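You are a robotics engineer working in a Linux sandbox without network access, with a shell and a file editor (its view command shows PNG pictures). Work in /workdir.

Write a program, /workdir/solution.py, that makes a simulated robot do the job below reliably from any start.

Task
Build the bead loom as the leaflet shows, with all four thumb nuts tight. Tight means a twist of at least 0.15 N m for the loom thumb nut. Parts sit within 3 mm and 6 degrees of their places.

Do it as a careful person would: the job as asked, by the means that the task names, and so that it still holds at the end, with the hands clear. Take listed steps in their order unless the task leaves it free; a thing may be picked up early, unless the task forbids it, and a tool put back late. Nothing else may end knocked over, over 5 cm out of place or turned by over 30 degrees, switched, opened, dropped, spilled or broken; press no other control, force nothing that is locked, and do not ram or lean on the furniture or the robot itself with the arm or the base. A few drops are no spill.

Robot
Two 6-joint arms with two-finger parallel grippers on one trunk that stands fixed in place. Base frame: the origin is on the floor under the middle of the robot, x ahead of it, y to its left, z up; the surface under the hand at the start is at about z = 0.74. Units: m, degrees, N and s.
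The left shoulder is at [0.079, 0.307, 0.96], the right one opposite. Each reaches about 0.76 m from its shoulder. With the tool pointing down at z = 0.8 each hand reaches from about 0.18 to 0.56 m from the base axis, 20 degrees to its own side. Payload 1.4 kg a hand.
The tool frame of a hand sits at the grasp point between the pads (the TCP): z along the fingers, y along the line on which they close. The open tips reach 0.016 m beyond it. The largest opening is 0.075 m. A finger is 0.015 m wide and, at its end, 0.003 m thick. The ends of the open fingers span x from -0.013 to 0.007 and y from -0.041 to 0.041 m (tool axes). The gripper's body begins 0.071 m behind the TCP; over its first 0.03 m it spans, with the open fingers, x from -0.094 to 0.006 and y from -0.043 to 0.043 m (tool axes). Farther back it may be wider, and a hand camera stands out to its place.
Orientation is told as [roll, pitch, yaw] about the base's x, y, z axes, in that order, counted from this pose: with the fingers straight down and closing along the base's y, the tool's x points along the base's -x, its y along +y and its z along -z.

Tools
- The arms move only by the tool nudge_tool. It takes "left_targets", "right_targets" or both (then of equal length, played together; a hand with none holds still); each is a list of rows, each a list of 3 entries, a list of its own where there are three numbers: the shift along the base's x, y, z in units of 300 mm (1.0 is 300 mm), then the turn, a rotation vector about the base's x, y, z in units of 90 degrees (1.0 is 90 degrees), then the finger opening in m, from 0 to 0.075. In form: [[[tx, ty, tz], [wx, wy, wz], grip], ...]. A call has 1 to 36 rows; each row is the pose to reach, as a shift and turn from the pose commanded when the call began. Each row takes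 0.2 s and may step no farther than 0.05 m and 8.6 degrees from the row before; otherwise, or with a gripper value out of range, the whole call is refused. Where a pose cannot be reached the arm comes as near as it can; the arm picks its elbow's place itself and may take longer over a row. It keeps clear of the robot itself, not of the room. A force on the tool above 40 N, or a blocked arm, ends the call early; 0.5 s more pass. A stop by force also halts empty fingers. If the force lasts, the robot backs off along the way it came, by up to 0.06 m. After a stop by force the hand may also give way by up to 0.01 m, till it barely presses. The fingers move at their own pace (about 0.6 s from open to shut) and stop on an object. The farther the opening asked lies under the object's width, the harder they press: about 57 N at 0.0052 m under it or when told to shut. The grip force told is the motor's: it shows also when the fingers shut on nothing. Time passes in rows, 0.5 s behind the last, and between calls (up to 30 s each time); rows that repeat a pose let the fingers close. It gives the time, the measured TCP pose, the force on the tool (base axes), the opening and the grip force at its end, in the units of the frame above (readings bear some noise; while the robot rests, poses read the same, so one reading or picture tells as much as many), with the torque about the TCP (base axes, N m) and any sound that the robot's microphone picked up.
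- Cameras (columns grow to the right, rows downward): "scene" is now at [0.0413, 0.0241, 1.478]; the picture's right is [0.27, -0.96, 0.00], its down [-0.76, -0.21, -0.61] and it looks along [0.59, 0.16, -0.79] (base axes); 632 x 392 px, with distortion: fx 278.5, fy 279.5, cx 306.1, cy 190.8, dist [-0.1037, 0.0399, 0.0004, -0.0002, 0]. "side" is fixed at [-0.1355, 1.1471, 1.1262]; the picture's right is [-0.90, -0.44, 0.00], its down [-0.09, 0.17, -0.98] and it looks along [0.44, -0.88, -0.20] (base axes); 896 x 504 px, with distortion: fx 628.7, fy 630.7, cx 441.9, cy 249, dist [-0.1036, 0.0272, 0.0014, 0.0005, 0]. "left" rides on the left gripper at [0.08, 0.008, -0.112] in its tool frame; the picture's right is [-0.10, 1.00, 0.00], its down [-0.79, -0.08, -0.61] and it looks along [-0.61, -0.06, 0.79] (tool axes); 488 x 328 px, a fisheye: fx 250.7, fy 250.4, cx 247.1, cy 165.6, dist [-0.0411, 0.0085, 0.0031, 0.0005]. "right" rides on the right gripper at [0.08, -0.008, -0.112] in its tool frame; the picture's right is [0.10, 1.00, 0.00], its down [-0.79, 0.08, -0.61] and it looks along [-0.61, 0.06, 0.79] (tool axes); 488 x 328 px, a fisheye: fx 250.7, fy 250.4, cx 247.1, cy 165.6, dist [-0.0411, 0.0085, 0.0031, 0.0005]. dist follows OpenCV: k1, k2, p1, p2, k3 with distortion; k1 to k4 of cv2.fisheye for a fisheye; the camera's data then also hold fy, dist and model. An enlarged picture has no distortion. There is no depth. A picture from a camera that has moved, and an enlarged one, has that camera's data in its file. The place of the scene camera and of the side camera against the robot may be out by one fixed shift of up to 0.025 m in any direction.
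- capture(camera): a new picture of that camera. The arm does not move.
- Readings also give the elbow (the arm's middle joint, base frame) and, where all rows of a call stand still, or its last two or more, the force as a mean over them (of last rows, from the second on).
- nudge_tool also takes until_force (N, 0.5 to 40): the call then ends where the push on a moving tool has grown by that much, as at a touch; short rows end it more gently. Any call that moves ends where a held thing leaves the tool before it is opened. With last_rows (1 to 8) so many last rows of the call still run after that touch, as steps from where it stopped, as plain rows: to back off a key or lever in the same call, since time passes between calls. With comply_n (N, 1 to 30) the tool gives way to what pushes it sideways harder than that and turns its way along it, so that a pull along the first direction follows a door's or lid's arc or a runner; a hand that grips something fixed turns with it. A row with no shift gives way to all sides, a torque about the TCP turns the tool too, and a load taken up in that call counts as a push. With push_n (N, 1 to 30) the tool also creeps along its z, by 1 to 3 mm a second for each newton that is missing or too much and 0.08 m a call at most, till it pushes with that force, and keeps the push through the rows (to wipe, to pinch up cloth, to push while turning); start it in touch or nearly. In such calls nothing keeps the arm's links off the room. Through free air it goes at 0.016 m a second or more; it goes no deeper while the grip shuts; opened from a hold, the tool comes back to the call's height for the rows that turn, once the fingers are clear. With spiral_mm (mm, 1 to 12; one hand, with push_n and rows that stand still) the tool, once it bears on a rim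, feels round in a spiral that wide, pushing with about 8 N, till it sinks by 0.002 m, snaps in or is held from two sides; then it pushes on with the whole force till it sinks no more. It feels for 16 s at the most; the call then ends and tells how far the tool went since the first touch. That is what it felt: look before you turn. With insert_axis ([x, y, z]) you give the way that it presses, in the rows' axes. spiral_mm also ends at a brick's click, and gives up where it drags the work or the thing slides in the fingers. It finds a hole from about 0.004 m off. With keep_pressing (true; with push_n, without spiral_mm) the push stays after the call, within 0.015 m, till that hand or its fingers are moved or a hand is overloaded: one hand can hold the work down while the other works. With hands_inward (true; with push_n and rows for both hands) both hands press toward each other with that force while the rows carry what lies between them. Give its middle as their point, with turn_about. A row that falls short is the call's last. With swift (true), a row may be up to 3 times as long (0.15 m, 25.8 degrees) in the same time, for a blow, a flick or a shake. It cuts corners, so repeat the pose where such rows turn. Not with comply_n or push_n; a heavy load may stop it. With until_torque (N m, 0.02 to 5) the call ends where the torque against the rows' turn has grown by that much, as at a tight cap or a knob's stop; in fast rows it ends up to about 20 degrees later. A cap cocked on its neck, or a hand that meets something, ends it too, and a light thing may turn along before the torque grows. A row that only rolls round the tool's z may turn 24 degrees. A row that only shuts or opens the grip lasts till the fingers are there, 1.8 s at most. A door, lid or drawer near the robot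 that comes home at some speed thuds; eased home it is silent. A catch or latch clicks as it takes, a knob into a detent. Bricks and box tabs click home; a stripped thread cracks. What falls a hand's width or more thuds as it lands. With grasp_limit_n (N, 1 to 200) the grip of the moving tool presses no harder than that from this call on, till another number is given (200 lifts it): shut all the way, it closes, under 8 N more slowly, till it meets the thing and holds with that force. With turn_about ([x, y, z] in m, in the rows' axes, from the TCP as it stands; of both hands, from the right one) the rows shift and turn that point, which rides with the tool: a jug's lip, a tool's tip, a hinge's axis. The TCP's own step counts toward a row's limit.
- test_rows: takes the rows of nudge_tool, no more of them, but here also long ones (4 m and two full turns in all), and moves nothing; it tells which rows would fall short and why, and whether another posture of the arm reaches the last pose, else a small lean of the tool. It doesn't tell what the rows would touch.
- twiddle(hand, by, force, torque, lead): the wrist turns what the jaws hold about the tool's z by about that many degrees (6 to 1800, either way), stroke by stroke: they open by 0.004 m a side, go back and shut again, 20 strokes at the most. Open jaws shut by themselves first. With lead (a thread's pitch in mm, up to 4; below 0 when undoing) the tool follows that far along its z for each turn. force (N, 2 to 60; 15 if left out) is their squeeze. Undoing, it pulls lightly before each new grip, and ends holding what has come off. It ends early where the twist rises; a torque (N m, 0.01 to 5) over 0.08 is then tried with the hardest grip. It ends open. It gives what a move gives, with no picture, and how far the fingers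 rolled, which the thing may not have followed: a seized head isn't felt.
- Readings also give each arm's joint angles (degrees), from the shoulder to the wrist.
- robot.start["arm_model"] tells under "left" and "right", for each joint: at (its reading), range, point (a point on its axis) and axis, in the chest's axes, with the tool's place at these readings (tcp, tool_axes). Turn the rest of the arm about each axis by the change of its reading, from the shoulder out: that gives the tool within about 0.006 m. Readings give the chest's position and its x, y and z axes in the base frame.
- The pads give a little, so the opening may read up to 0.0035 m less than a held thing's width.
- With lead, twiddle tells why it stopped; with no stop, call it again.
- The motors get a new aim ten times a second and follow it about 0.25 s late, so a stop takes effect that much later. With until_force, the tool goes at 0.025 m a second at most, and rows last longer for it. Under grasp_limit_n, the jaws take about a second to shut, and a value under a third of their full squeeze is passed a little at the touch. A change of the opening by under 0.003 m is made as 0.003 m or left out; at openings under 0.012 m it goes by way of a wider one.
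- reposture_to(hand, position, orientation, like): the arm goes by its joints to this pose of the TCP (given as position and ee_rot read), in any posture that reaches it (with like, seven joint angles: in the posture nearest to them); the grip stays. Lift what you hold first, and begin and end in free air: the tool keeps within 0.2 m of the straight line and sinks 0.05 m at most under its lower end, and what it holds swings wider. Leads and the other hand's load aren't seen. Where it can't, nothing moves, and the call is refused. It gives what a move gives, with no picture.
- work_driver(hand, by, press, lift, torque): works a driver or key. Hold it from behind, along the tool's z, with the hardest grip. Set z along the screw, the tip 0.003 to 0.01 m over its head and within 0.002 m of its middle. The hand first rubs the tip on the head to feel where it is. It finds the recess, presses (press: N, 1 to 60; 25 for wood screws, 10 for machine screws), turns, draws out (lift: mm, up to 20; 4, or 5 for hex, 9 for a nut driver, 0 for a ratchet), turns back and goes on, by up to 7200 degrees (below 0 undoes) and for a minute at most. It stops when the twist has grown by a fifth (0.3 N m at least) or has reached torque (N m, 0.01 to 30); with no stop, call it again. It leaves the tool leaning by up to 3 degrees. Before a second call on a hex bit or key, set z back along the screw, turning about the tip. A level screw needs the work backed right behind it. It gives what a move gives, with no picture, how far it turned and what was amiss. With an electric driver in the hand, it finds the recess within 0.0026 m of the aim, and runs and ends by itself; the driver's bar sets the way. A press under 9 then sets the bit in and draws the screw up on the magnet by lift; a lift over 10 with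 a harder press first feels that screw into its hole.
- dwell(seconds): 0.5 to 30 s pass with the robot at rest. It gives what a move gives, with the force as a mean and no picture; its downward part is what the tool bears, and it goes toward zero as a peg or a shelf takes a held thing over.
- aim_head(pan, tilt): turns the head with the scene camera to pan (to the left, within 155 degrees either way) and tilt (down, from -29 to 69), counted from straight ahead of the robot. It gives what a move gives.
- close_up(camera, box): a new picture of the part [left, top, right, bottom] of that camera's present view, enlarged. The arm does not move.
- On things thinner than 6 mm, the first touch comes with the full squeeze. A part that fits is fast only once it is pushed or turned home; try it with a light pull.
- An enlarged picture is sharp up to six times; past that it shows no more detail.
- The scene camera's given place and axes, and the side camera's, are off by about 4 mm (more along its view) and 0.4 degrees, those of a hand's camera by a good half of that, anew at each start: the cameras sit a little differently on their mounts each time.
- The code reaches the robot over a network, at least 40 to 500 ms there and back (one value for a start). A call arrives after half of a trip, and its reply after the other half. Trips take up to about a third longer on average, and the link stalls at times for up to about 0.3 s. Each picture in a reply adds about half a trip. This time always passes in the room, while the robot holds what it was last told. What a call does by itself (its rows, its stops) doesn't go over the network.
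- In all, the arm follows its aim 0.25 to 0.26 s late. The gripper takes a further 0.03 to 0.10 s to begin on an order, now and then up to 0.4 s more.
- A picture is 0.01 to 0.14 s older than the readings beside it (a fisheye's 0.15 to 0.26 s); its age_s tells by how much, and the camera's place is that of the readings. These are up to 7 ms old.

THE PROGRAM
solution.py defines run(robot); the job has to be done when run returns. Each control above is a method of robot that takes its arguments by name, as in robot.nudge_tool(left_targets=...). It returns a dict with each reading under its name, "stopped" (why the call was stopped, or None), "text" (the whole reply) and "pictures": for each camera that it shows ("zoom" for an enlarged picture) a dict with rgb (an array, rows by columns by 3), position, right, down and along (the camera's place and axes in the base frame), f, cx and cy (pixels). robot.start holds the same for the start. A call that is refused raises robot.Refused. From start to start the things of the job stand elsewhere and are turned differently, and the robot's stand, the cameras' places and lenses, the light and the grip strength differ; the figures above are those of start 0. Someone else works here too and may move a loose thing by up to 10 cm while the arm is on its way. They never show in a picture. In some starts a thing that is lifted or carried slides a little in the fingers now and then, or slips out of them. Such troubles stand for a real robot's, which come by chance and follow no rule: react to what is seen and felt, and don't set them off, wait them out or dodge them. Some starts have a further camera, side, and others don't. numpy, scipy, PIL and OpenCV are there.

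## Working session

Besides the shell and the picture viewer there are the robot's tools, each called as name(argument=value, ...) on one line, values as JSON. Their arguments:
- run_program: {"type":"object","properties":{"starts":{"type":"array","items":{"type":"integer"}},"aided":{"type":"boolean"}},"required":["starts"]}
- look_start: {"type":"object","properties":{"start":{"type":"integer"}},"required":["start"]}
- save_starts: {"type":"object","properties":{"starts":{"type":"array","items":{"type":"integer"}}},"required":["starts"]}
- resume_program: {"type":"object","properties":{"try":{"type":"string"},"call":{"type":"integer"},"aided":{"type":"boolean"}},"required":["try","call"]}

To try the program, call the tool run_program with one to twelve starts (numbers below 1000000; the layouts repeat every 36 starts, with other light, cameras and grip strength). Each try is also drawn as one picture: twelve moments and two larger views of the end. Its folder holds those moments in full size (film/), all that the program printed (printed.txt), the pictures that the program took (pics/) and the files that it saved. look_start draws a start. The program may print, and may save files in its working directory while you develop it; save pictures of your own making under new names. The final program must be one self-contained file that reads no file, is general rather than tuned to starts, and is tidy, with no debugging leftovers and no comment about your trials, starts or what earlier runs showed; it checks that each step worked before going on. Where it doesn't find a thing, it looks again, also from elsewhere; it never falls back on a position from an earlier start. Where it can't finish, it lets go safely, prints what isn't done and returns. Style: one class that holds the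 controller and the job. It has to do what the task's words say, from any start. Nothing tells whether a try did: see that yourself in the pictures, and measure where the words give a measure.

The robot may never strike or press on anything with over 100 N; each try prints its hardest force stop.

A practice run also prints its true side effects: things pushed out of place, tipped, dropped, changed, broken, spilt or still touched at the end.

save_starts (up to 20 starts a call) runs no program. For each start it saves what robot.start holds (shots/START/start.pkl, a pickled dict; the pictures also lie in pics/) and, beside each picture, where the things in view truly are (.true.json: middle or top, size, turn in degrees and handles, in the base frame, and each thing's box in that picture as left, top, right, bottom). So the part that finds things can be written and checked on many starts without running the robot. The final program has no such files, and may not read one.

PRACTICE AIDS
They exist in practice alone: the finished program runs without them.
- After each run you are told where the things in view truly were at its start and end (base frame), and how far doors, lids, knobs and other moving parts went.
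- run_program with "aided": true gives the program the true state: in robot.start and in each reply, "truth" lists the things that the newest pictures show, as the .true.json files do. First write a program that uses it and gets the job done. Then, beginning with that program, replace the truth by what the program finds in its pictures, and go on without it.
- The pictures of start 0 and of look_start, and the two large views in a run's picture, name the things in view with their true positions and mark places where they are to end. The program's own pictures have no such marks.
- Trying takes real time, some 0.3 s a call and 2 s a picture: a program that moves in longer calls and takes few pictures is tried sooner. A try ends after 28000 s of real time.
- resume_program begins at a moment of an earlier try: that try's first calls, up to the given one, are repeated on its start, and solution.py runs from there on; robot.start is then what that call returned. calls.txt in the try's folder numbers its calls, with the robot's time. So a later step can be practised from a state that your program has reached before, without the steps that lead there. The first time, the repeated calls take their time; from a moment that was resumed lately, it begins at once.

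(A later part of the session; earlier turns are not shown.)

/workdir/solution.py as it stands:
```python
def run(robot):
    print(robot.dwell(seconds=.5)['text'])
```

```bash
cd /workdir; ls; wc -l src/*.py; cat build.py
```

```text
build.py
dev
pics
runs
shots
solution.py
src
start0
tmp
   179 src/a_geom.py
   206 src/b_parts.py
   200 src/c_match.py
   383 src/d_scene.py
   455 src/e_plan.py
   532 src/f_robot.py
  1955 total
"""python3 build.py [final] [key=value ...]  -> dev/loom.py, solution.py"""
import glob,sys,json
s=''.join(open(f).read() for f in sorted(glob.glob('/workdir/src/*.py'))).rstrip()+'\n'
open('/workdir/dev/loom.py','w').write(s)
if 'final' in sys.argv: open('/workdir/solution.py','w').write(s)
elif 'debug' in sys.argv:
    cfg={k:(int(v) if v.isdigit() else v) for k,v in (a.split('=') for a in sys.argv[1:] if '=' in a)}
    open('/workdir/solution.py','w').write(s+open('/workdir/dev/debug.py').read().replace("json.load(open('/workdir/dev/cfg.json'))",repr(cfg)))
```

```bash
cd /workdir; cat src/f_robot.py | head -520
```

```text
# ----------------------------------------------------------------------------------- controller

WHOLE, WIDE, NEAR, FINGERS = [50, 0, 440, 200], [90, 0, 400, 190], [120, 0, 370, 200], [160, 90, 334, 250]
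PATIENCE = 16  # setbacks before giving up
DIPS = 16  # tries at a place before the part is taken anew
THREAD = .005  # how far a nut has to be screwed down after it meets the thread


def attitude(position, yaw, tilt=0):
    return shifted(turn(Z, yaw) @ turn(Y, -tilt) @ DOWN, position)


class LoomBuilder:
    """Surveys the table, does the next step of the leaflet, and starts over until the loom is complete.

    A step that goes wrong raises RuntimeError; the hands then let go and the step is planned afresh.
    """

    def __init__(self, robot):
        self.robot, self.reading = robot, robot.start
        self.scene, self.tiles, self.tight = None, None, set()
        self.arms = [Record(name=name, side=side, error=np.zeros(9), drift=np.eye(4), sightings=[], mishaps=[],
                            opening=.075, load=None) for name, side in (("left", 1), ("right", -1))]
        for arm in self.arms:
            arm.aim = self.joints(arm)
            arm.mount = arm.given_mount = inv(self.read_tool(arm)) @ camera_pose(self.reading["pictures"][arm.name])

    # ---- readings

    def call(self, control, **arguments):
        reply = getattr(self.robot, control)(**arguments)
        if "left_position" in reply:
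            self.reading = reply
        return reply

    def read_tool(self, arm):
        rotation = Rotation.from_euler("xyz", self.reading[arm.name + "_ee_rot"], degrees=True).as_matrix()
        return pose(rotation, self.reading[arm.name + "_position"]) @ DOWN

    def joints(self, arm):
        return inverse(arm.side, self.read_tool(arm))

    def tool(self, arm):
        return tool_at(arm, self.joints(arm))

    def width(self, arm):
        return self.reading[arm.name + "_grip_width"]

    # ---- moving

    def play(self, paths, **options):
        """Leads arms through rows of joint angles, aiming ahead by each joint's friction; tells of a stop."""
        aims = []
        for arm, rows in paths:
            at, aim = self.joints(arm), [arm.aim]
            for q in [*rows, rows[-1]]:
                aim.append(q + np.clip(aim[-1] - at + 3 * (q - at), -JOINT_FRICTION, JOINT_FRICTION))
                at = q
            aims.append((arm, np.array(aim)))
        for first in range(0, len(paths[0][1]) + 1, 36):
            targets = {}
            for arm, aim in aims:
                poses = forward(arm.side, aim[first:first + 37])
                steps = [step_to(poses[0], T) for T in poses[1:]]
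                targets[arm.name + "_targets"] = [[(step[:3] / .3).tolist(), (step[3:] / DEG / 90).tolist(), arm.opening]
                                                  for step in steps]
            stopped = self.call("nudge_tool", **targets, **options)["stopped"]
            for arm, aim in aims:
                arm.aim = self.joints(arm) if stopped else aim[first:first + 37][-1]
                self.check_load(arm)
            if stopped and not any(name.startswith("until") for name in options):
                raise RuntimeError(f"a move was stopped: {stopped}")
            if stopped:
                return True
        return False

    def follow(self, arm, rows, **options):
        """Plays rows, and unless they are stopped, learns from where the arm comes to rest."""
        stopped = self.play([(arm, rows)], **options)
        if not stopped:
            q = self.joints(arm)
            arm.aim = q + np.clip(arm.aim + .6 * (q - rows[-1]) - q, -JOINT_FRICTION - .7, JOINT_FRICTION + .7)
        return stopped

    def rows_to(self, arm, goal, shift):
        return spaced(arm.side, [self.joints(arm), *joints_for(arm, straight(self.tool(arm), goal, shift))])

    def line(self, arm, goal):
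        self.follow(arm, self.rows_to(arm, goal, .025))

    def settle(self, arm, goal, tolerance=.9, tries=4):
        """Goes to goal, and corrects until the tool is within tolerance (mm; twice as much in height) of it."""
        for _ in range(tries):
            if norm(step_to(self.tool(arm), goal) / spread((tolerance, tolerance, 2 * tolerance), tolerance)) < 1:
                break
            self.line(arm, goal)

    def feel(self, arm, goal, force=8):
        """Goes straight toward goal until something is in the way; gives the distance that is left."""
        way = goal[:3, 3] - self.tool(arm)[:3, 3]
        left, way = norm(way), unit(way)
        stalls = 0
        for _ in range(6):
            self.follow(arm, self.rows_to(arm, goal, .005), until_force=force)
            before, left = left, (goal[:3, 3] - self.tool(arm)[:3, 3]) @ way
            stalls += before - left < .001
            if left < .004 or stalls > 1:
                break
            goal = shifted(self.tool(arm), left * way)
        return left

    def travel(self, arm, goal):
        """Goes to goal by a way over the top of things."""
        points = hand_points(max(arm.opening, self.width(arm)))
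        if arm.load is not None:
            edges = KINDS[arm.load.part.kind].shape.edges
            points = np.vstack([points, apply(arm.load.T, edges[::len(edges) // 150 + 1, :3])])
        stops = [self.joints(arm), joints_for(arm, goal)]
        if self.scene is not None:
            stops = route(arm, obstacles(self.scene, arm.load and arm.load.part), stops[0], goal, points)
        arm.drift = np.eye(4)
        self.follow(arm, spaced(arm.side, [*stops[:-1], joints_for(arm, goal)]))

    def park(self, arm):
        """Takes the arm out of the head camera's view."""
        goal = attitude([.19, .5, 1], 45) if arm.side > 0 else attitude([.22, -.42, 1], -30)
        if norm(step_to(self.tool(arm), goal)[:3]) > .04:
            self.travel(arm, goal)

    def grip(self, arms, opening, **options):
        for arm in arms:
            arm.opening = float(np.clip(opening, 0, .075))
        self.call("nudge_tool", **{arm.name + "_targets": [[[0, 0, 0], [0, 0, 0], arm.opening]] for arm in arms}, **options)

    def back_away(self, arm, rise=.02):
        start, above, clear = way_out(self.tool(arm), rise)
        poses = np.vstack([straight(start, above, .012), straight(above, clear, .025)])
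        self.follow(arm, spaced(arm.side, [self.joints(arm), *joints_for(arm, poses)]))

    def check_load(self, arm):
        if arm.load is not None and self.width(arm) < arm.load.width - .005:
            part, arm.load = arm.load.part, None
            self.scene.parts = [other for other in self.scene.parts if other is not part]
            raise RuntimeError(f"the {part.kind} left the fingers")

    # ---- looking

    def zoom(self, camera, window):
        return self.call("close_up", camera=camera, box=window)["pictures"]["zoom"]

    def look(self, arm, window):
        picture = self.zoom(arm.name, window)
        q = inverse(arm.side, camera_pose(picture) @ inv(arm.given_mount))
        view = make_view(picture["rgb"], picture["f"], (picture["cx"], picture["cy"]), tool_at(arm, q) @ arm.mount)
        view.q, view.hand = q, hand_solids(self.width(arm))
        return view

    def screens(self, arm, view):
        """The solids of the hand and of what it holds."""
        held = [] if arm.load is None else [placed(KINDS[arm.load.part.kind].shape, arm.load.T)]
        return placed(join(view.hand, *held), tool_at(arm, view.q)).solids

    def take_bearings(self, arm, view, s, rough=False):
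        """Corrects the tool's pose by where a shape of known place shows; tells whether it showed."""
        tool, screens = tool_at(arm, view.q), self.screens(arm, view)
        pivot = pose(position=tool[:3, 3])
        s = placed(s, inv(pivot))

        def attempt(deviation, reach, trials):
            starts = [pivot] + [T for _, T in slide(view, s, trials, reach, screens)[:3]]
            found = max((fit([view], s, pivot, deviation, screens, T) for T in starts), key=lambda result: result.gain)
            found.information -= np.diag(deviation ** -2.)
            return found

        found = attempt(spread(4, 1.5), 20, [pivot])
        if rough or found.score < .4:
            tilts = (-4, 0, 4)
            trials = [shifted(pivot, depth * view.T[:3, 2]) @ turn(X, a) @ turn(Y, b) @ turn(Z, c)
                      for a in tilts for b in tilts for c in tilts for depth in (-.015, 0, .015)]
            wide = attempt(spread(20, 4), 60, trials)
            found = wide if wide.score > found.score + .06 * (not rough) else found
        if found.score < .22:
            return False
        tool = pivot @ inv(found.T) @ tool
        arm.sightings.append(sighting(view.q, tool, found.information))
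        calibrate(arm)
        arm.drift = tool @ inv(calibrated(arm.side, view.q, arm.error))
        view.T = tool @ arm.mount
        return True

    def find_near(self, arm, view, part):
        """The part's pose in a hand camera's view, if it lies much as expected; else notes how it does lie."""
        k, found = KINDS[part.kind], examine(view, self.scene, part, self.screens(arm, view))
        distance, turned = apart(k, found.T, part.T)
        if found.score > .3 and distance < .009 and turned < 12:
            return closest_same(k, found.T, part.T)
        if found.score > .32:
            part.T, part.score, part.merit = found.T, 0, 1
        else:
            part.misses += 1
        raise RuntimeError(f"the {part.kind} does not lie as it was seen")

    def study_load(self, arm, s):
        """Looks how the part lies in the fingers, and how the tool stands to the shape."""
        load, view = arm.load, self.look(arm, NEAR)
        k = KINDS[load.part.kind]
        own = Record(**{**vars(view), "T": arm.mount})
        for _ in range(3):
            held, deviation = placed(k.shape, load.taken), spread((2, .5, 1.2), (.7, 2, .7))
            matches = slide(own, held, turn(Y, np.arange(-24, 25, 3)), 50, view.hand.solids)
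            found = max((fit([own], held, np.eye(4), deviation, view.hand.solids, T)
                         for T in [np.eye(4)] + [T for _, T in matches[:2]]), key=lambda result: result.gain)
            if found.score < .22:
                raise RuntimeError(f"the {load.part.kind} does not lie in the fingers as expected")
            load.T = found.T @ load.taken
            if norm(step_to(np.eye(4), found.T) / deviation) < 1.6:
                break
            load.taken = load.T
        if not self.take_bearings(arm, view, s):
            raise RuntimeError("the hand camera does not show what is expected")

    def find_mount(self, arm):
        """Finds where the hand's camera sits against the fingers."""
        self.grip([arm], .04)
        view = self.look(arm, FINGERS)
        grey = np.log(view.rgb.astype(np.float32) + 20).mean(2)
        grey = np.clip(grey - np.percentile(grey, 15), .25, .8).astype(np.float32)
        view.T, view.tone = arm.given_mount, cv2.GaussianBlur(np.dstack([grey, 0 * grey, 0 * grey]), (0, 0), .8)
        fingers = finger_edges(self.width(arm))
        found = fit([view], fingers, np.eye(4), spread(3, .3), start=slide(view, fingers, [np.eye(4)], 30)[0][1])
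        if found.score > .2:
            arm.mount = inv(found.T) @ arm.given_mount

    def calibrate_arm(self, arm):
        """Looks at the table from postures as unlike as those of the job."""
        y = max(arm.side * self.scene.base[1, 3], 0)
        for x, out, z, yaw, tilt in ((.46, .08, .93, -25, 15), (.43, .14, .89, -85, 0), (.43, .2, .9, 55, 0),
                                     (.54, .12, .89, -15, 38), (.4, .02, .89, -20, 5)):
            self.travel(arm, attitude([x, arm.side * (y + out), z], arm.side * yaw, tilt))
            self.take_bearings(arm, self.look(arm, WIDE), scene_shape(self.scene), rough=True)
        self.park(arm)
        if len(arm.sightings) < 3:
            raise RuntimeError(f"the {arm.name} hand's camera does not show the table as expected")

    def find_table(self):
        """Aims the head, finds the board, and takes the first pictures around it."""
        for pan, tilt in ((3, 56), (0, 50), (8, 60)):
            self.call("aim_head", pan=pan, tilt=tilt)
            picture = self.call("capture", camera="scene")["pictures"]["scene"]
            middle = np.array([.5, .02])
            for _ in range(2):
                self.tiles = tiles_around(picture, middle)
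                pictures = [self.zoom("scene", tile) for tile in self.tiles]
                board = find_board(overhead_view(pictures, camera_pose(picture), middle)).T[:2, 3]
                if np.abs(board - middle).max() < .03:
                    self.scene = first_scene(pictures, middle)
                    break
                middle = np.clip(board, (.4, -.15), (.65, .2))
            if self.scene is not None:
                return pictures
        raise RuntimeError("the board and the base do not show")

    def search(self, name):
        """Looks with the hand cameras for a part that the head camera does not see."""
        scene = self.scene
        for x, out, yaw, lean in ((.57, .14, -80, 25), (.44, .14, -80, 0), (.55, .3, 80, 20), (.3, .2, -60, 0), (.36, .34, 60, 0)):
            for arm in self.arms:
                goal = shifted(turn(Y, -lean) @ attitude([0, 0, 0], arm.side * yaw), [x, arm.side * out, .93])
                self.travel(arm, goal)
                view = self.look(arm, WHOLE)
                self.take_bearings(arm, view, scene_shape(scene))
                self.park(arm)
                picture = dict(rgb=view.rgb, f=view.f, cx=view.centre[0], cy=view.centre[1])
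                view = overhead_view([picture], view.T, scene.middle)
                find_parts(view, scene, colour_masks(view, scene.board), name)
                if any(part.kind == name and part.place is None for part in scene.parts):
                    return

    def survey(self):
        """Brings the scene up to date from the head camera; at first, also calibrates the arms."""
        for arm in self.arms:
            self.park(arm)
        pictures = self.find_table() if self.scene is None else [self.zoom("scene", tile) for tile in self.tiles]
        scene = self.scene
        view = overhead_view(pictures, scene.head, scene.middle)
        clarity = follow_loom(view, scene)
        if clarity <= .25:
            raise RuntimeError("the loom does not show")
        scene.parts = [part for part in scene.parts if still_there(view, scene, part, clarity)]
        self.tight &= {part.place for part in scene.parts if part.kind == "nut"}
        add_new_parts(view, scene)
        for arm in self.arms:
            if len(arm.sightings) < 3:
                self.find_mount(arm)
                self.calibrate_arm(arm)

    # ---- handling parts

    def pick(self, part, move):
        arm, k = move.arm, KINDS[part.kind]
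        grasp, width, rise = k.grasps.tools[move.grasp], k.grasps.widths[move.grasp], rise_for(self.scene, k, part.T)
        arm.opening = float(move.opening)
        self.travel(arm, way_out(move.start @ grasp, rise)[2])
        view = self.look(arm, NEAR)
        if not self.take_bearings(arm, view, scene_shape(self.scene)):
            raise RuntimeError("the hand camera does not show what is expected")
        start = self.find_near(arm, view, part) @ inv(part.T) @ move.start
        way = way_out(start @ grasp, rise)
        arm.mishaps.append(way[0])
        self.settle(arm, way[1], 1.2)
        if self.feel(arm, way[0]) > .004:
            raise RuntimeError(f"the fingers met something on their way to the {part.kind}")
        self.settle(arm, way[0], 1.8)
        slip = step_to(np.eye(4), inv(self.tool(arm)) @ way[0]) * [1, 0, 1, 0, 1, 0]
        self.grip([arm], 0, grasp_limit_n=30 if k is KINDS["dish"] else 200)
        if not -.0045 < self.width(arm) - width < .002:
            raise RuntimeError(f"the fingers did not close on the {part.kind} as expected")
        held = moved(np.eye(4), slip) @ inv(grasp)
        arm.load = Record(part=part, T=held, taken=held, width=self.width(arm), home=way)
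        self.line(arm, way[1])

    def release(self, arm, room):
        arm.load = None
        self.grip([arm], self.width(arm) + .001 + 2 * room)
        self.back_away(arm)

    def set_down(self, arm, goal, end):
        """Puts the load down on a free spot, where it settles from the pose goal into the pose end."""
        part, world = arm.load.part, scene_shape(self.scene, arm.load.part)
        self.travel(arm, shifted(goal, .025 * Z) @ inv(arm.load.T))
        self.study_load(arm, world)
        self.line(arm, shifted(goal, .012 * Z) @ inv(arm.load.T))
        if self.feel(arm, shifted(goal, -.0015 * Z) @ inv(arm.load.T), 7) > .008:
            raise RuntimeError(f"the {part.kind} met something on its way down")
        part.T = end
        self.release(arm, .007)

    def seat(self, arm, goal, place, room):
        """Lowers the load into its place on the loom, and lets go once it is seen to sit.

        It dips the load lightly, at spots ever farther around the one that the camera gives, until it sinks.
        """
        part, loom, up = arm.load.part, loom_shape(self.scene), self.scene.base[:3, 2]
        k = KINDS[part.kind]
        spare = THREAD * (k is KINDS["nut"])
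        goal, entry = shifted(goal, up * spare), k.entry - spare

        def over(height, aside=0):
            return shifted(goal, up * height + aside) @ inv(arm.load.T)

        def height():
            return (point(self.tool(arm) @ arm.load.T, k.middle) - point(goal, k.middle)) @ up

        def straight_to(level):
            return shifted(self.tool(arm), up * (level - height()))

        self.travel(arm, over(entry + .018))
        self.study_load(arm, loom)
        for i in range(DIPS):
            if not np.isfinite(strain(joints_for(arm, over(0)) * .97 + JOINT_LIMITS.mean(1) * .03)):
                break
            if i % 4 == 0:
                self.line(arm, over(entry + .005))
                self.study_load(arm, loom)
            self.settle(arm, over(entry + .003, point(turn(Z, 137.5 * i), X * 1.5 * MM * np.cbrt(i))), tries=2 if i else 4)
            self.play([(arm, self.rows_to(arm, straight_to(entry - .005), .004))])
            if height() < entry - .0022:
                self.feel(arm, straight_to(-.003))
                self.study_load(arm, loom)
                if sits(k, self.tool(arm) @ arm.load.T, goal):
                    part.T, part.place = goal, place
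                    return self.release(arm, room)
            self.line(arm, straight_to(entry + .004))
        raise RuntimeError(f"the {part.kind} does not go into its place")

    def carry(self, part, move):
        if not np.isfinite(move.cost):
            raise RuntimeError(f"there is no way to take the {part.kind}")
        self.pick(part, move)
        if move.place is None:
            self.set_down(move.arm, move.goal, move.end)
        else:
            self.seat(move.arm, move.goal, move.place, .6 * KINDS[part.kind].grasps.rooms[move.grasp])
        move.arm.mishaps.pop()

    def let_go(self):
        """After a setback: puts any load back where it was taken from, opens the fingers and backs away."""
        for arm in self.arms:
            if arm.load is not None:
                home = arm.load.home
                rise = rise_for(self.scene, KINDS[arm.load.part.kind], self.tool(arm) @ arm.load.T)
                self.line(arm, shifted(self.tool(arm), (rise + .01) * Z))
                self.travel(arm, home[1])
                self.feel(arm, home[0], 6)
            if self.tool(arm)[2, 3] < .87:
                self.release(arm, .006) if arm.opening == 0 else self.back_away(arm)

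    # ---- the job

    def bring_base(self):
        """Clears the way, then carries the base by two studs to where both arms reach all its places."""
        scene, shift = self.scene, plan_base(self.scene)
        if shift.in_way:
            moves = [(part, plan_aside(self.arms, scene, part, shift)) for part in shift.in_way]
            return self.carry(*min(moves, key=lambda option: option[1].cost))
        handles = plan_handles(self.arms, scene, shift.goal)
        if any(handle is None for handle in handles):
            raise RuntimeError("there is no way to take the base")
        for arm, handle in zip(self.arms, handles):
            way, arm.opening = way_out(handle, .03), STUD_OPENING
            self.travel(arm, way[2])
            if not self.take_bearings(arm, self.look(arm, NEAR), loom_shape(scene)):
                raise RuntimeError("the base is not where it was")
            self.line(arm, way[1])
            if self.feel(arm, way[0]) > .004:
                raise RuntimeError("the fingers met something on their way to a stud")
        self.grip(self.arms, 0, grasp_limit_n=200)
        if min(self.width(arm) for arm in self.arms) < .002:
            raise RuntimeError("the fingers missed a stud")
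        start, end = (lifted_base(T, np.mean(handles, axis=0)[:3, 3], scene.base) for T in (scene.base, shift.goal))
        way = [straight(scene.base, start, .005), straight(start, end, .012), straight(end, shift.goal, .004)]
        shifts = np.vstack(way) @ inv(scene.base)
        stopped = self.play([(arm, joints_for(arm, shifts @ self.tool(arm))) for arm in self.arms], until_force=25)
        move_loom(scene, shifted(shift.goal, (self.tool(self.arms[0]) - shifts[-1] @ handles[0])[:3, 3] * [1, 1, 0]))
        self.grip(self.arms, self.width(self.arms[0]) + .02)
        for arm in self.arms:
            self.back_away(arm, .03)
        if stopped:
            raise RuntimeError("the base met something")

    def add_part(self, name, free):
        """Makes the best next move with a loose part of this kind; the far places are filled first."""
        scene, k = self.scene, KINDS[name]
        if not any(part.kind == name and part.place is None for part in scene.parts):
            self.search(name)
        parts = [part for part in scene.parts if part.kind == name and part.place is None]
        if not parts:
            raise RuntimeError(f"no loose {name} shows")
        out = {place: (scene.base @ k.places[place])[0, 3] for place in free}
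        places = [place for place in free if out[place] > max(out.values()) - .04]
        for detours in (0, 3):
            moves = [(part, plan_move(self.arms, scene, part, places, loom_zone(scene.base), detours)) for part in parts]
            part, move = min(moves, key=lambda option: option[1].cost + 4 * (option[0].merit < CERTAIN))
            if move.cost < 5.5:
                break
        self.carry(part, move)

    def tighten(self, nut):
        """Screws a nut down stroke by stroke, until it resists the twist that counts as tight, with a reserve."""
        arm, tools = plan_strokes(self.arms, self.scene, nut)
        if len(tools) < 6:
            raise RuntimeError("there is no room to turn a nut")
        loom, above = loom_shape(self.scene, nut), shifted(tools, .018 * Z)
        marks, corrections = [len(tools) - 1, len(tools) // 2, 0], []
        arm.opening = NUT_OPENING
        self.travel(arm, shifted(above[-1], .012 * Z))
        for before, i in zip(marks[:1] + marks, marks):
            self.follow(arm, spaced(arm.side, [self.joints(arm), *joints_for(arm, above[i:before + 1][::-1][::-3][::-1])]))
            if not self.take_bearings(arm, self.look(arm, NEAR), loom):
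                raise RuntimeError("the loom is not where it was")
            corrections.append(joints_for(arm, tools[i]))
        rows = joints_for(arm, tools)
        corrections = np.array(corrections) - rows[marks]
        rows += np.array([np.interp(np.arange(len(tools)), marks[::-1], column[::-1]) for column in corrections.T]).T
        if self.feel(arm, tools[0]) > .003:
            raise RuntimeError("the fingers met something on their way to a nut")
        firm = False
        for _ in range(4 + int(3200 / 5 / len(rows))):
            self.grip([arm], 0, grasp_limit_n=200 if firm else 45)
            if not .016 < self.width(arm) < .023:
                raise RuntimeError("the fingers did not close on a nut as expected")
            if firm:
                stopped = self.play([(arm, spaced(arm.side, rows[:13], degrees=3))], until_torque=.25)
            else:
                stopped = self.play([(arm, rows[np.r_[1:len(rows) - 1:3, -1]])], until_torque=.15, swift=True)
            self.grip([arm], NUT_OPENING)
            if firm and stopped:
                break
            firm, reached = stopped, np.abs(rows - self.joints(arm)).sum(1).argmin()
            self.follow(arm, rows[np.r_[reached:0:-3, 0]], swift=True)
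        self.back_away(arm)
        view = self.look(arm, NEAR)
        seat = self.scene.base @ KINDS["nut"].places[nut.place]
        if self.take_bearings(arm, view, loom):
            trials = [fit([view], KINDS["nut"].shape, T, spread((.5, .5, 3), .5), self.screens(arm, view))
                      for T in (seat, shifted(seat, THREAD * Z))]
            nut.T = max(trials, key=lambda result: result.gain).T
        if not (firm and stopped and nut.T[2, 3] - seat[2, 3] < .002):
            raise RuntimeError("a nut is not tight yet")
        self.tight.add(nut.place)

    def undone(self):
        """The kinds that are not complete, in the leaflet's order, each with its free places."""
        parts = [] if self.scene is None else self.scene.parts
        kinds = []
        for name, k in KINDS.items():
            seated = [part for part in parts if part.kind == name and part.place is not None]
            free = [place for place in range(len(k.places)) if all(part.place != place for part in seated)]
            if free or name == "nut" and len(self.tight) < len(seated):
                kinds.append((name, free))
        return kinds

    def advance(self):
        name, free = self.undone()[0]
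        loose = [part for part in self.scene.parts if part.kind == "nut" and part.place not in {None, *self.tight}]
        if farthest_reach(self.scene.base) > .533 or self.scene.base[0, 3] < .41:
            self.bring_base()
        elif name == "nut" and loose:
            self.tighten(loose[0])
        else:
            self.add_part(name, free)

    def build(self):
        setbacks = 0
        for _ in range(70):
            try:
                self.let_go()
                self.survey()
                if not self.undone() or setbacks >= PATIENCE:
                    break
```

```bash
cd /workdir; sed -n 520,540p src/f_robot.py; cat src/a_geom.py src/b_parts.py
```

```text
                    break
                self.advance()
            except (RuntimeError, self.robot.Refused) as trouble:
                setbacks += 1
                print("Setback:", trouble)
                if setbacks > PATIENCE + 1:
                    break
        left = ", ".join(name + "s" * (len(KINDS[name].places) > 1) for name, _ in self.undone())
        print(f"Not done: {left}." if left else "The loom is built and its four nuts are tight.")


def run(robot):
    LoomBuilder(robot).build()
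"""Builds the bead loom in the leaflet's order.

The head camera finds the board, the base and the loose parts by fitting their outlines. The hand
cameras refine each grasp and each placing, and their sightings calibrate the arms. A part that lies
too far out or the wrong way up is first set down somewhere better.

Lengths are in metres, except in the outlines of parts and fingers (millimetres). Angles are degrees.
"""
from types import SimpleNamespace as Record

import cv2
import numpy as np
from numpy.linalg import inv, norm
from scipy.ndimage import distance_transform_edt, gaussian_filter1d
from scipy.optimize import least_squares
from scipy.spatial import ConvexHull
from scipy.spatial.distance import cdist
from scipy.spatial.transform import Rotation

MM = 1e-3
DEG = np.pi / 180
X, Y, Z = np.eye(3)


# ---------------------------------------------------------------------------------------- poses

def unit(v):
    return v / (norm(v, axis=-1, keepdims=True) + 1e-12)


def pose(rotation=np.eye(3), position=(0, 0, 0)):
    """One 4x4 pose, or a stack of them."""
    rotation, position = np.asarray(rotation), np.asarray(position)
    T = np.zeros(np.broadcast_shapes(rotation.shape[:-2], position.shape[:-1]) + (4, 4))
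    T[..., :3, :3], T[..., :3, 3], T[..., 3, 3] = rotation, position, 1
    return T


def turn(axis, degrees):
    """The pose (or stack of poses) of a turn about an axis through the origin."""
    K = np.cross(np.eye(3), axis)
    a = np.asarray(degrees)[..., None, None] * DEG
    return pose(np.eye(3) + np.sin(a) * K + (1 - np.cos(a)) * K @ K)


def at_mm(x, y, z):
    return pose(position=np.array([x, y, z]) * MM)


def shifted(T, shift):
    return pose(T[..., :3, :3], T[..., :3, 3] + shift)


def moved(T, step):
    """T shifted by step[:3] and turned on the spot by the rotation vector step[3:]."""
    return pose(Rotation.from_rotvec(step[3:]).as_matrix() @ T[:3, :3], T[:3, 3] + step[:3])


def step_to(T, goal):
    """The step that moves T to goal."""
    return np.r_[goal[:3, 3] - T[:3, 3], Rotation.from_matrix(goal[:3, :3] @ T[:3, :3].T).as_rotvec()]


def apply(T, points):
    return np.asarray(points) @ np.swapaxes(T[..., :3, :3], -1, -2) + T[..., None, :3, 3]


def point(T, p):
    return T[..., :3, :3] @ p + T[..., :3, 3]


def angle(a, b):
    return np.arccos(np.clip((a * b).sum(-1), -1, 1)) / DEG


def aligning(a, b):
    """The least rotation that takes the direction a to b."""
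    axis = np.cross(a, b)
    if norm(axis) < 1e-6:
        axis = np.cross(a, Y if abs(a[1]) < .9 else X)
    return turn(unit(axis), angle(a, b))


def spread(shift_mm, turn_degrees):
    """Standard deviations of a pose along and about the world's axes."""
    return np.r_[np.ones(3) * shift_mm * MM, np.ones(3) * turn_degrees * DEG]


# --------------------------------------------------------------------------------------- shapes
# A shape has edge samples and convex solids. A sample is a row: point, step along the edge, the
# normals of the two faces that meet there, and whether it only shows as an outline (a round wall).

def shape(edges=(), solids=()):
    return Record(edges=np.vstack([np.zeros((0, 13)), *edges]), solids=list(solids))


def join(*shapes):
    return shape([s.edges for s in shapes], [body for s in shapes for body in s.solids])


def placed(s, T):
    e, back = s.edges, inv(T)
    turned = (e[:, 3:12].reshape(-1, 3, 3) @ T[:3, :3].T).reshape(-1, 9)
    return shape([np.c_[apply(T, e[:, :3]), turned, e[:, 12]]],
                 [Record(points=apply(T, b.points), planes=b.planes @ back) for b in s.solids])


def solid(points):
    points = np.array(points, float) * MM
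    return Record(points=points, planes=np.unique(ConvexHull(points).equations.round(7), axis=0))


def box(xs, ys, zs):
    return solid([(x, y, z) for x in xs for y in ys for z in zs])


def edge(a, b, normal1, normal2, step, outline_only=False):
    a, b = np.array(a, float), np.array(b, float)
    n = max(1, int(norm(b - a) / step + .37))
    points = a + np.outer((np.arange(n) + .5) / n, b - a)
    return np.c_[points * MM, np.tile(np.r_[(b - a) / n * MM, normal1, normal2, outline_only], (n, 1))]


def prism(outline, half_width, step):
    """The edges of an outline in x and z (anticlockwise), drawn out along y."""
    corners = np.array(outline, float)
    ahead = np.roll(corners, -1, 0)
    way = unit(ahead - corners)
    normals = np.c_[way[:, 1], np.zeros(len(way)), -way[:, 0]]
    edges = []
    for i, ((x, z), (x2, z2)) in enumerate(zip(corners, ahead)):
        edges.append(edge((x, -half_width, z), (x, half_width, z), normals[i], normals[i - 1], step))
        for side in (-1, 1):
            y = side * half_width
            edges.append(edge((x, y, z), (x2, y, z2), normals[i], side * Y, step))
    return shape(edges)


def brick(half_length, half_width, bottom, top, step):
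    outline = [(-half_length, bottom), (half_length, bottom), (half_length, top), (-half_length, top)]
    body = box((-half_length, half_length), (-half_width, half_width), (bottom, top))
    return join(prism(outline, half_width, step), shape(solids=[body]))


def lathe(profile, step, at=(0, 0, 0), rims=None, walls=True):
    """A profile of (radius, z) turned about z; rims picks the corners that show as circles."""
    profile = np.array(profile, float)
    way = unit(np.diff(profile, axis=0))
    normals = np.c_[way[:, 1], -way[:, 0]]
    edges, solids = [], []

    def around(a, rz):
        return np.stack([rz[0] * np.cos(a), rz[0] * np.sin(a), rz[1] + 0 * a], -1)

    for i in range(1, len(profile) - 1) if rims is None else rims:
        length = 2 * np.pi * profile[i, 0]
        n = max(12, int(length / step + .37))
        a = np.arange(n) * 2 * np.pi / n
        edges.append(np.c_[(around(a, profile[i]) + at) * MM, around(a + np.pi / 2, (length / n * MM, 0)),
                           around(a, normals[i - 1]), around(a, normals[i]), np.zeros(n)])
    for low, high, normal in zip(profile, profile[1:], normals):
        if walls and normal[0] > .5 and high[1] - low[1] > 2:
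            edges += [edge(around(a, low) + at, around(a, high) + at, around(a - 5 * DEG, normal),
                           around(a + 5 * DEG, normal), step, True) for a in np.arange(0, 360, 10) * DEG]
            a = np.arange(0, 360, 22.5) * DEG
            solids.append(solid(np.vstack([around(a, low), around(a, high)]) + at))
    return shape(edges, solids)


def pin(x, y, foot, top, radius):
    return lathe([(0, foot), (radius, foot), (radius, top - 1), (radius - 1, top), (0, top)], 1.5, (x, y, 0), (3,))


def hole(x, z, radius, facing=1):
    """The mouth of a hole along z, in a face that looks up (1) or down (-1)."""
    mouth = lathe([(radius + 9, 0), (radius + .6, 0), (radius, -.6), (radius, -9)], 1, walls=False)
    return placed(mouth, at_mm(x, 0, z) @ turn(X, 90 - 90 * facing))


# ---------------------------------------------------------------------------------------- parts
# Each part's x runs along its length and its z points up as it sits in the loom.

STUDS = [(x, y) for y in (72, -12) for x in (-94, 94)]
PEG, RING = (-40, -60), (36, -60)
BOARD_LENGTH, BOARD_WIDTH, BOARD_TOP, TABLE_TOP = .78, .30, .75, .74


def base_shape():
    ring = lathe([(31, 16), (26.4, 16), (26.4, 22.6), (23.4, 22.6), (23.4, 16), (0, 16)], 2, (*RING, 0), (2, 3), False)
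    return join(brick(150, 92, 4.3, 16, 3), ring, pin(*PEG, 16, 53, 3), *[pin(x, y, 16, 77.5, 2.4) for x, y in STUDS])


def rail_shape():
    half = [(140, 0), (140, 36), (117.6, 36), (117.6, 18), (106.4, 18), (106.4, 36),
            (58.6, 36), (58.6, 20), (45.4, 20), (45.4, 36)]
    spans = [(-140, 140, 18), (-106.4, 106.4, 20), (-45.4, 45.4, 36)]
    spans += [(side * a, side * b, 36) for side in (-1, 1) for a, b in ((117.6, 140), (58.6, 106.4))]
    return join(prism(half + [(-x, z) for x, z in half[::-1]], 9, 3),
                shape(solids=[box((a, b), (-9, 9), (0, top)) for a, b, top in spans]),
                *[join(hole(side * 94, 36, 2.9), pin(side * 130, 0, 36, 45, 2.4)) for side in (-1, 1)])


def roller_shape():
    half = [(13, 30.5), (12, 31.5), (5, 31.5), (5, 53.5), (12.6, 53.5), (14.6, 55.5), (14.6, 63.5),
            (12.6, 65.5), (0, 65.5)]
    return placed(lathe([(r, -z) for r, z in half[::-1]] + half, 2), turn(Y, 90))


def comb_shape():
    outline = [(-32, 0), (32, 0), (32, 8), (54, 8), (54, 34), (-54, 34), (-54, 8), (-32, 8)]
    spring = lathe([(0, -30), (3.7, -30), (3.7, 30), (0, 30)], 3)
    return join(prism(outline, 6, 2), placed(spring, at_mm(0, 0, 37.4) @ turn(Y, 90)),
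                shape(solids=[box((-54, 54), (-6, 6), (8, 34)), box((-32, 32), (-6, 6), (0, 34))]))


def block_shape():
    return join(brick(27, 9, 0, 12, 1.5), *[hole(x, z, 2.9, up) for x in (-18, 18) for z, up in ((12, 1), (0, -1))])


def nut_shape():
    body = lathe([(0, 0), (6.3, 0), (6.3, 4.5), (9.7, 4.5), (10.8, 5.4), (10.8, 13.1), (9.7, 14), (0, 14)], 1)
    return join(body, hole(0, 14, 2.6), hole(0, 0, 2.6, -1))


def dish_shape():
    return lathe([(0, 0), (22, 0), (22, 20), (19, 20), (19, 3), (0, 3)], 2)


def spool_shape():
    body = lathe([(0, 0), (15, 0), (15, 2.5), (11.5, 2.5), (11.5, 29.5), (15, 29.5), (15, 32), (0, 32)], 1.5)
    return join(body, hole(0, 32, 3.7), hole(0, 0, 3.7, -1))


def finger_points():
    """Points on the finger that lies toward the tool's +y, counted from its inner face."""
    points = []
    for z in (16.5, 13, 9, 4, -2, -9, -16, -23, -30, -38, -46, -55):
        back = np.interp(z, (-55, -30, 16.5), (-94, -39, -9))
        thickness = np.interp(z, (-55, -40, -12, 16.5), (25, 19, 7.2, 3))
        points += [(x, y, z) for x in np.linspace(back, 6, int((6 - back) / 9) + 2) for y in (0, thickness)]
    return np.array(points) * MM


def body_points():
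    """Points on the gripper's body, its camera and the wrist."""
    palm = [(x, y, -69) for x in np.linspace(-96, 8, 10) for y in np.linspace(-45, 45, 8)]
    wrist = [(x, y, z) for x in (-96, -44, 8) for y in (-45, 0, 45) for z in (-100, -135, -170, -210)]
    rod = [(x, y, -112) for x in (25, 40, 55) for y in (-12, 0, 12)]
    camera = [(80 + .79 * up - .61 * ahead, y, .61 * up + .79 * ahead - 112)
              for up in (-14, 0, 14) for ahead in (-22, -10, 2, 13) for y in (-22, -11, 0, 11, 22)]
    return np.array(palm + wrist + rod + camera) * MM


FINGER, BODY = finger_points(), body_points()
FINGERTIP = np.array([-1.5, 0, 16.5]) * MM
PAD = np.array([(x, 0, z) for x in range(-8, 6, 2) for z in np.arange(15.5, 0, -2)]) * MM


def hand_points(opening):
    """Points on the whole hand in the tool's frame, for one opening or a list of them."""
    finger = FINGER + np.asarray(opening)[..., None, None] / 2 * Y
    return np.concatenate([finger, finger * [1, -1, 1], np.broadcast_to(BODY, finger.shape[:-2] + BODY.shape)], -2)


def hand_solids(opening):
    """What the hand hides from a camera, with a margin."""
    outline = [(-11, 18.5, 5), (8.5, 18.5, 5), (8.5, -62, 30), (-66, -62, 30)]
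    fingers = [solid([(x, side * (opening / 2 / MM + y), z) for x, z, outer in outline for y in (-1.2, outer)])
               for side in (-1, 1)]
    return shape(solids=fingers + [box((-100, 12), (-60, 60), (-130, -62))])


def finger_edges(opening):
    """The edges of the fingers that the hand's own camera sees."""
    corners = np.array([(-38.8, 0, -30), (-8.9, 0, 16.1), (4.4, 0, 17), (6.1, 2.2, 16.2), (6.1, 7.2, -12),
                        (6.2, 18.85, -40)]) + Y * (opening / 2 / MM + .4)
    return shape([edge(a * flip, b * flip, X, -Z, .6) for flip in ([1, 1, 1], [1, -1, 1])
                  for a, b in zip(corners, corners[1:])])


def grip(axis, width, xs, z, depth, cost=0., room=7):
    """Ways to close the fingers along axis on the points (x, 0, z), their tips up to depth beyond them."""
    return [(axis, width * MM, np.array([x, 0, z]) * MM, depth * MM, cost + abs(x) / 60, room * MM) for x in xs]


def inside(s, points):
    """Which points lie in one of the shape's solids."""
    result = np.zeros(points.shape[:-1], bool)
    for body in s.solids:
        near = ((points > body.points.min(0)) & (points < body.points.max(0))).all(-1)
        result[near] |= (points[near] @ body.planes[:, :3].T + body.planes[:, 3] < 0).all(-1)
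    return result


def grasps_of(outline, grips):
    """All tool poses in the part's frame for these grips, with enough pad on the part and the hand clear of it."""
    rows = []
    for axis, width, centre, depth, cost, room in grips:
        attitudes = turn(axis, np.arange(0, 360, 5)) @ aligning(Y, axis)
        hand = np.vstack([hand_points(width + 1.5 * MM), hand_points(width + 2 * room)])
        for shallower, extra in ((0, 0), (2, .15), (4, .5), (5.5, 1.3)):
            tools = shifted(attitudes, centre) @ pose(position=Z * (depth - shallower * MM) - FINGERTIP)
            holds = inside(outline, apply(tools, PAD)).sum(-1) >= 5
            rows += [(T, width, room, cost + extra) for T in tools[holds & ~inside(outline, apply(tools, hand)).any(-1)]]
    tools, widths, rooms, costs = (np.array(column) for column in zip(*rows))
    return Record(tools=tools, widths=widths, rooms=rooms, costs=costs)


def kind(outline, middle, colours, probes, rests, grips, places, entry, round_about=None, two_sided=False):
    """All that is known of one kind of part.

    middle: the height of its middle. probes: places along x and the colour that shows there.
    rests: the ways that it can lie, each one move from the one before, as the direction of the part
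    that points up and the lean from which it rights itself. places: where such parts sit on the base;
    entry: how far above that it begins to engage. same: the turns that leave it looking the same.
    """
    middle = Z * middle * MM
    same = turn(Z, np.arange(0, 360, 15 if round_about is Z else 180))
    if round_about is X:
        same = (same[:, None] @ turn(X, np.arange(0, 360, 15))).reshape(-1, 4, 4)
    if two_sided:
        same = np.vstack([same, same @ pose(position=2 * middle) @ turn(X, 180)])
    return Record(shape=outline, middle=middle, colours=colours, probes=probes, rests=rests, places=places,
                  grasps=grasps_of(outline, grips), entry=entry * MM, round_about=round_about, same=same,
                  size=norm(outline.edges[:, :3] - middle, axis=1).max())


def across(x, z):
    return [at_mm(side * x, 30, z) @ turn(Z, 90) for side in (-1, 1)]


BOARD = join(brick(390, 150, -10, -2, 6), brick(387, 147, -2, 0, 6))
LEAFLET = placed(brick(212, 1.5, 0, 300, 6), turn(X, -30))
BASE = base_shape()

# In the order of the leaflet's steps.
KINDS = dict(
    rail=kind(rail_shape(), 18, ["brown"], [(x, "brown") for x in range(-130, 131, 20)], [(Z, 10), (Y, 20)],
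              grip(Y, 18, (0, -15, 15, -30, 30), 24, 10) + grip(Y, 18, (-75, 75), 24, 12, 5)
              + grip(X, 47.8, (-82.5, 82.5), 28, 5, 6, room=3),
              [at_mm(0, y, 16) for y in (72, -12)], 61.5),
    roller=kind(roller_shape(), 0, ["pink", "wood"], [(-60, "pink"), (0, "wood"), (60, "pink")], [(Z, 5)],
                grip(Y, 26, (0, -18, 18), 0, 10) + grip(Y, 29.2, (-59.5, 59.5), 0, 10, 1.5),
                across(112, 39), 25, round_about=X),
    comb=kind(comb_shape(), 20, ["wood"], [(x, "wood") for x in range(-48, 49, 12)], [(Z, 0), (X, 0), (Y, 20)],
              grip(Y, 12, (0, -18, 18), 24, 9) + grip(Y, 12, (-42, 42), 22, 9, 1) + grip(Z, 26, (-45, 45), 21, 4, 1),
              across(52, 28), 24),
    block=kind(block_shape(), 6, ["white"], [(x, "white") for x in (-24, -8, 0, 8, 24)], [(Z, 25), (Y, 10), (X, 0)],
               grip(Y, 18, (0, -8, 8, -17, 17), 6, 4) + grip(X, 54, [0], 6, 4, .4) + grip(X, 54, [0], 9, 2, 1.5)
               + grip(Z, 12, (0, -17, 17), 6, 6) + grip(Z, 12, (0, -10, 10), 6, -2, 1.5) + grip(Z, 12, [0], 6, -8, 3),
               [at_mm(x, y, 52) for y in (72, -12) for x in (-112, 112)], 25.5, two_sided=True),
    nut=kind(nut_shape(), 8, ["brass"], [(0, "brass")], [(Z, 22), (unit(X + Z), 0), (X, 12), (-Z, 20)],
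             grip(Y, 21, [0], 9.5, 6) + grip(Y, 21, [0], 7, 3, .6),
             [at_mm(x, y, 64) for x, y in STUDS], 13.5, round_about=Z),
    dish=kind(dish_shape(), 10, ["teal"], [(0, "teal")], [(Z, 25), (X, 5), (-Z, 25)], grip(Y, 44, [0], 12, 4),
              [at_mm(*RING, 16)], 7, round_about=Z),
    spool=kind(spool_shape(), 16, ["white", "purple"], [(0, "purple")], [(Z, 20), (X, 20)], grip(Y, 30, [0], 16, 12),
               [at_mm(*PEG, 16)], 37, round_about=Z, two_sided=True))


def closest_same(k, goal, T):
    """Of the poses that look like goal, the one whose attitude is closest to that of T."""
    options = goal @ k.same
    goal = options[(options[:, :3, :3] * T[:3, :3]).sum((1, 2)).argmax()]
    if k.round_about is not None:
        goal = goal @ turn(k.round_about, step_to(goal, T)[3:] @ goal[:3, :3] @ k.round_about / DEG)
    return goal


def apart(k, T, goal):
    """How far the middle of a part at T is from where it would be at goal, and how far it is turned from it."""
    return norm(point(T, k.middle) - point(goal, k.middle)), norm(step_to(closest_same(k, goal, T), T)[3:]) / DEG


def sits(k, T, goal):
    """Whether a part at T is so far into the place goal that it will drop the rest of the way."""
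    off = point(T, k.middle) - point(goal, k.middle)
    return off[2] < np.clip(k.entry / 4, .0036, .006) and norm(off[:2]) < .0045 and apart(k, T, goal)[1] < 8


def rest_of(k, T):
    """The number of the rest that the pose is nearest to."""
    return int(np.argmax([((T @ k.same)[:, 2, :3] @ up).max() for up, _ in k.rests]))
```

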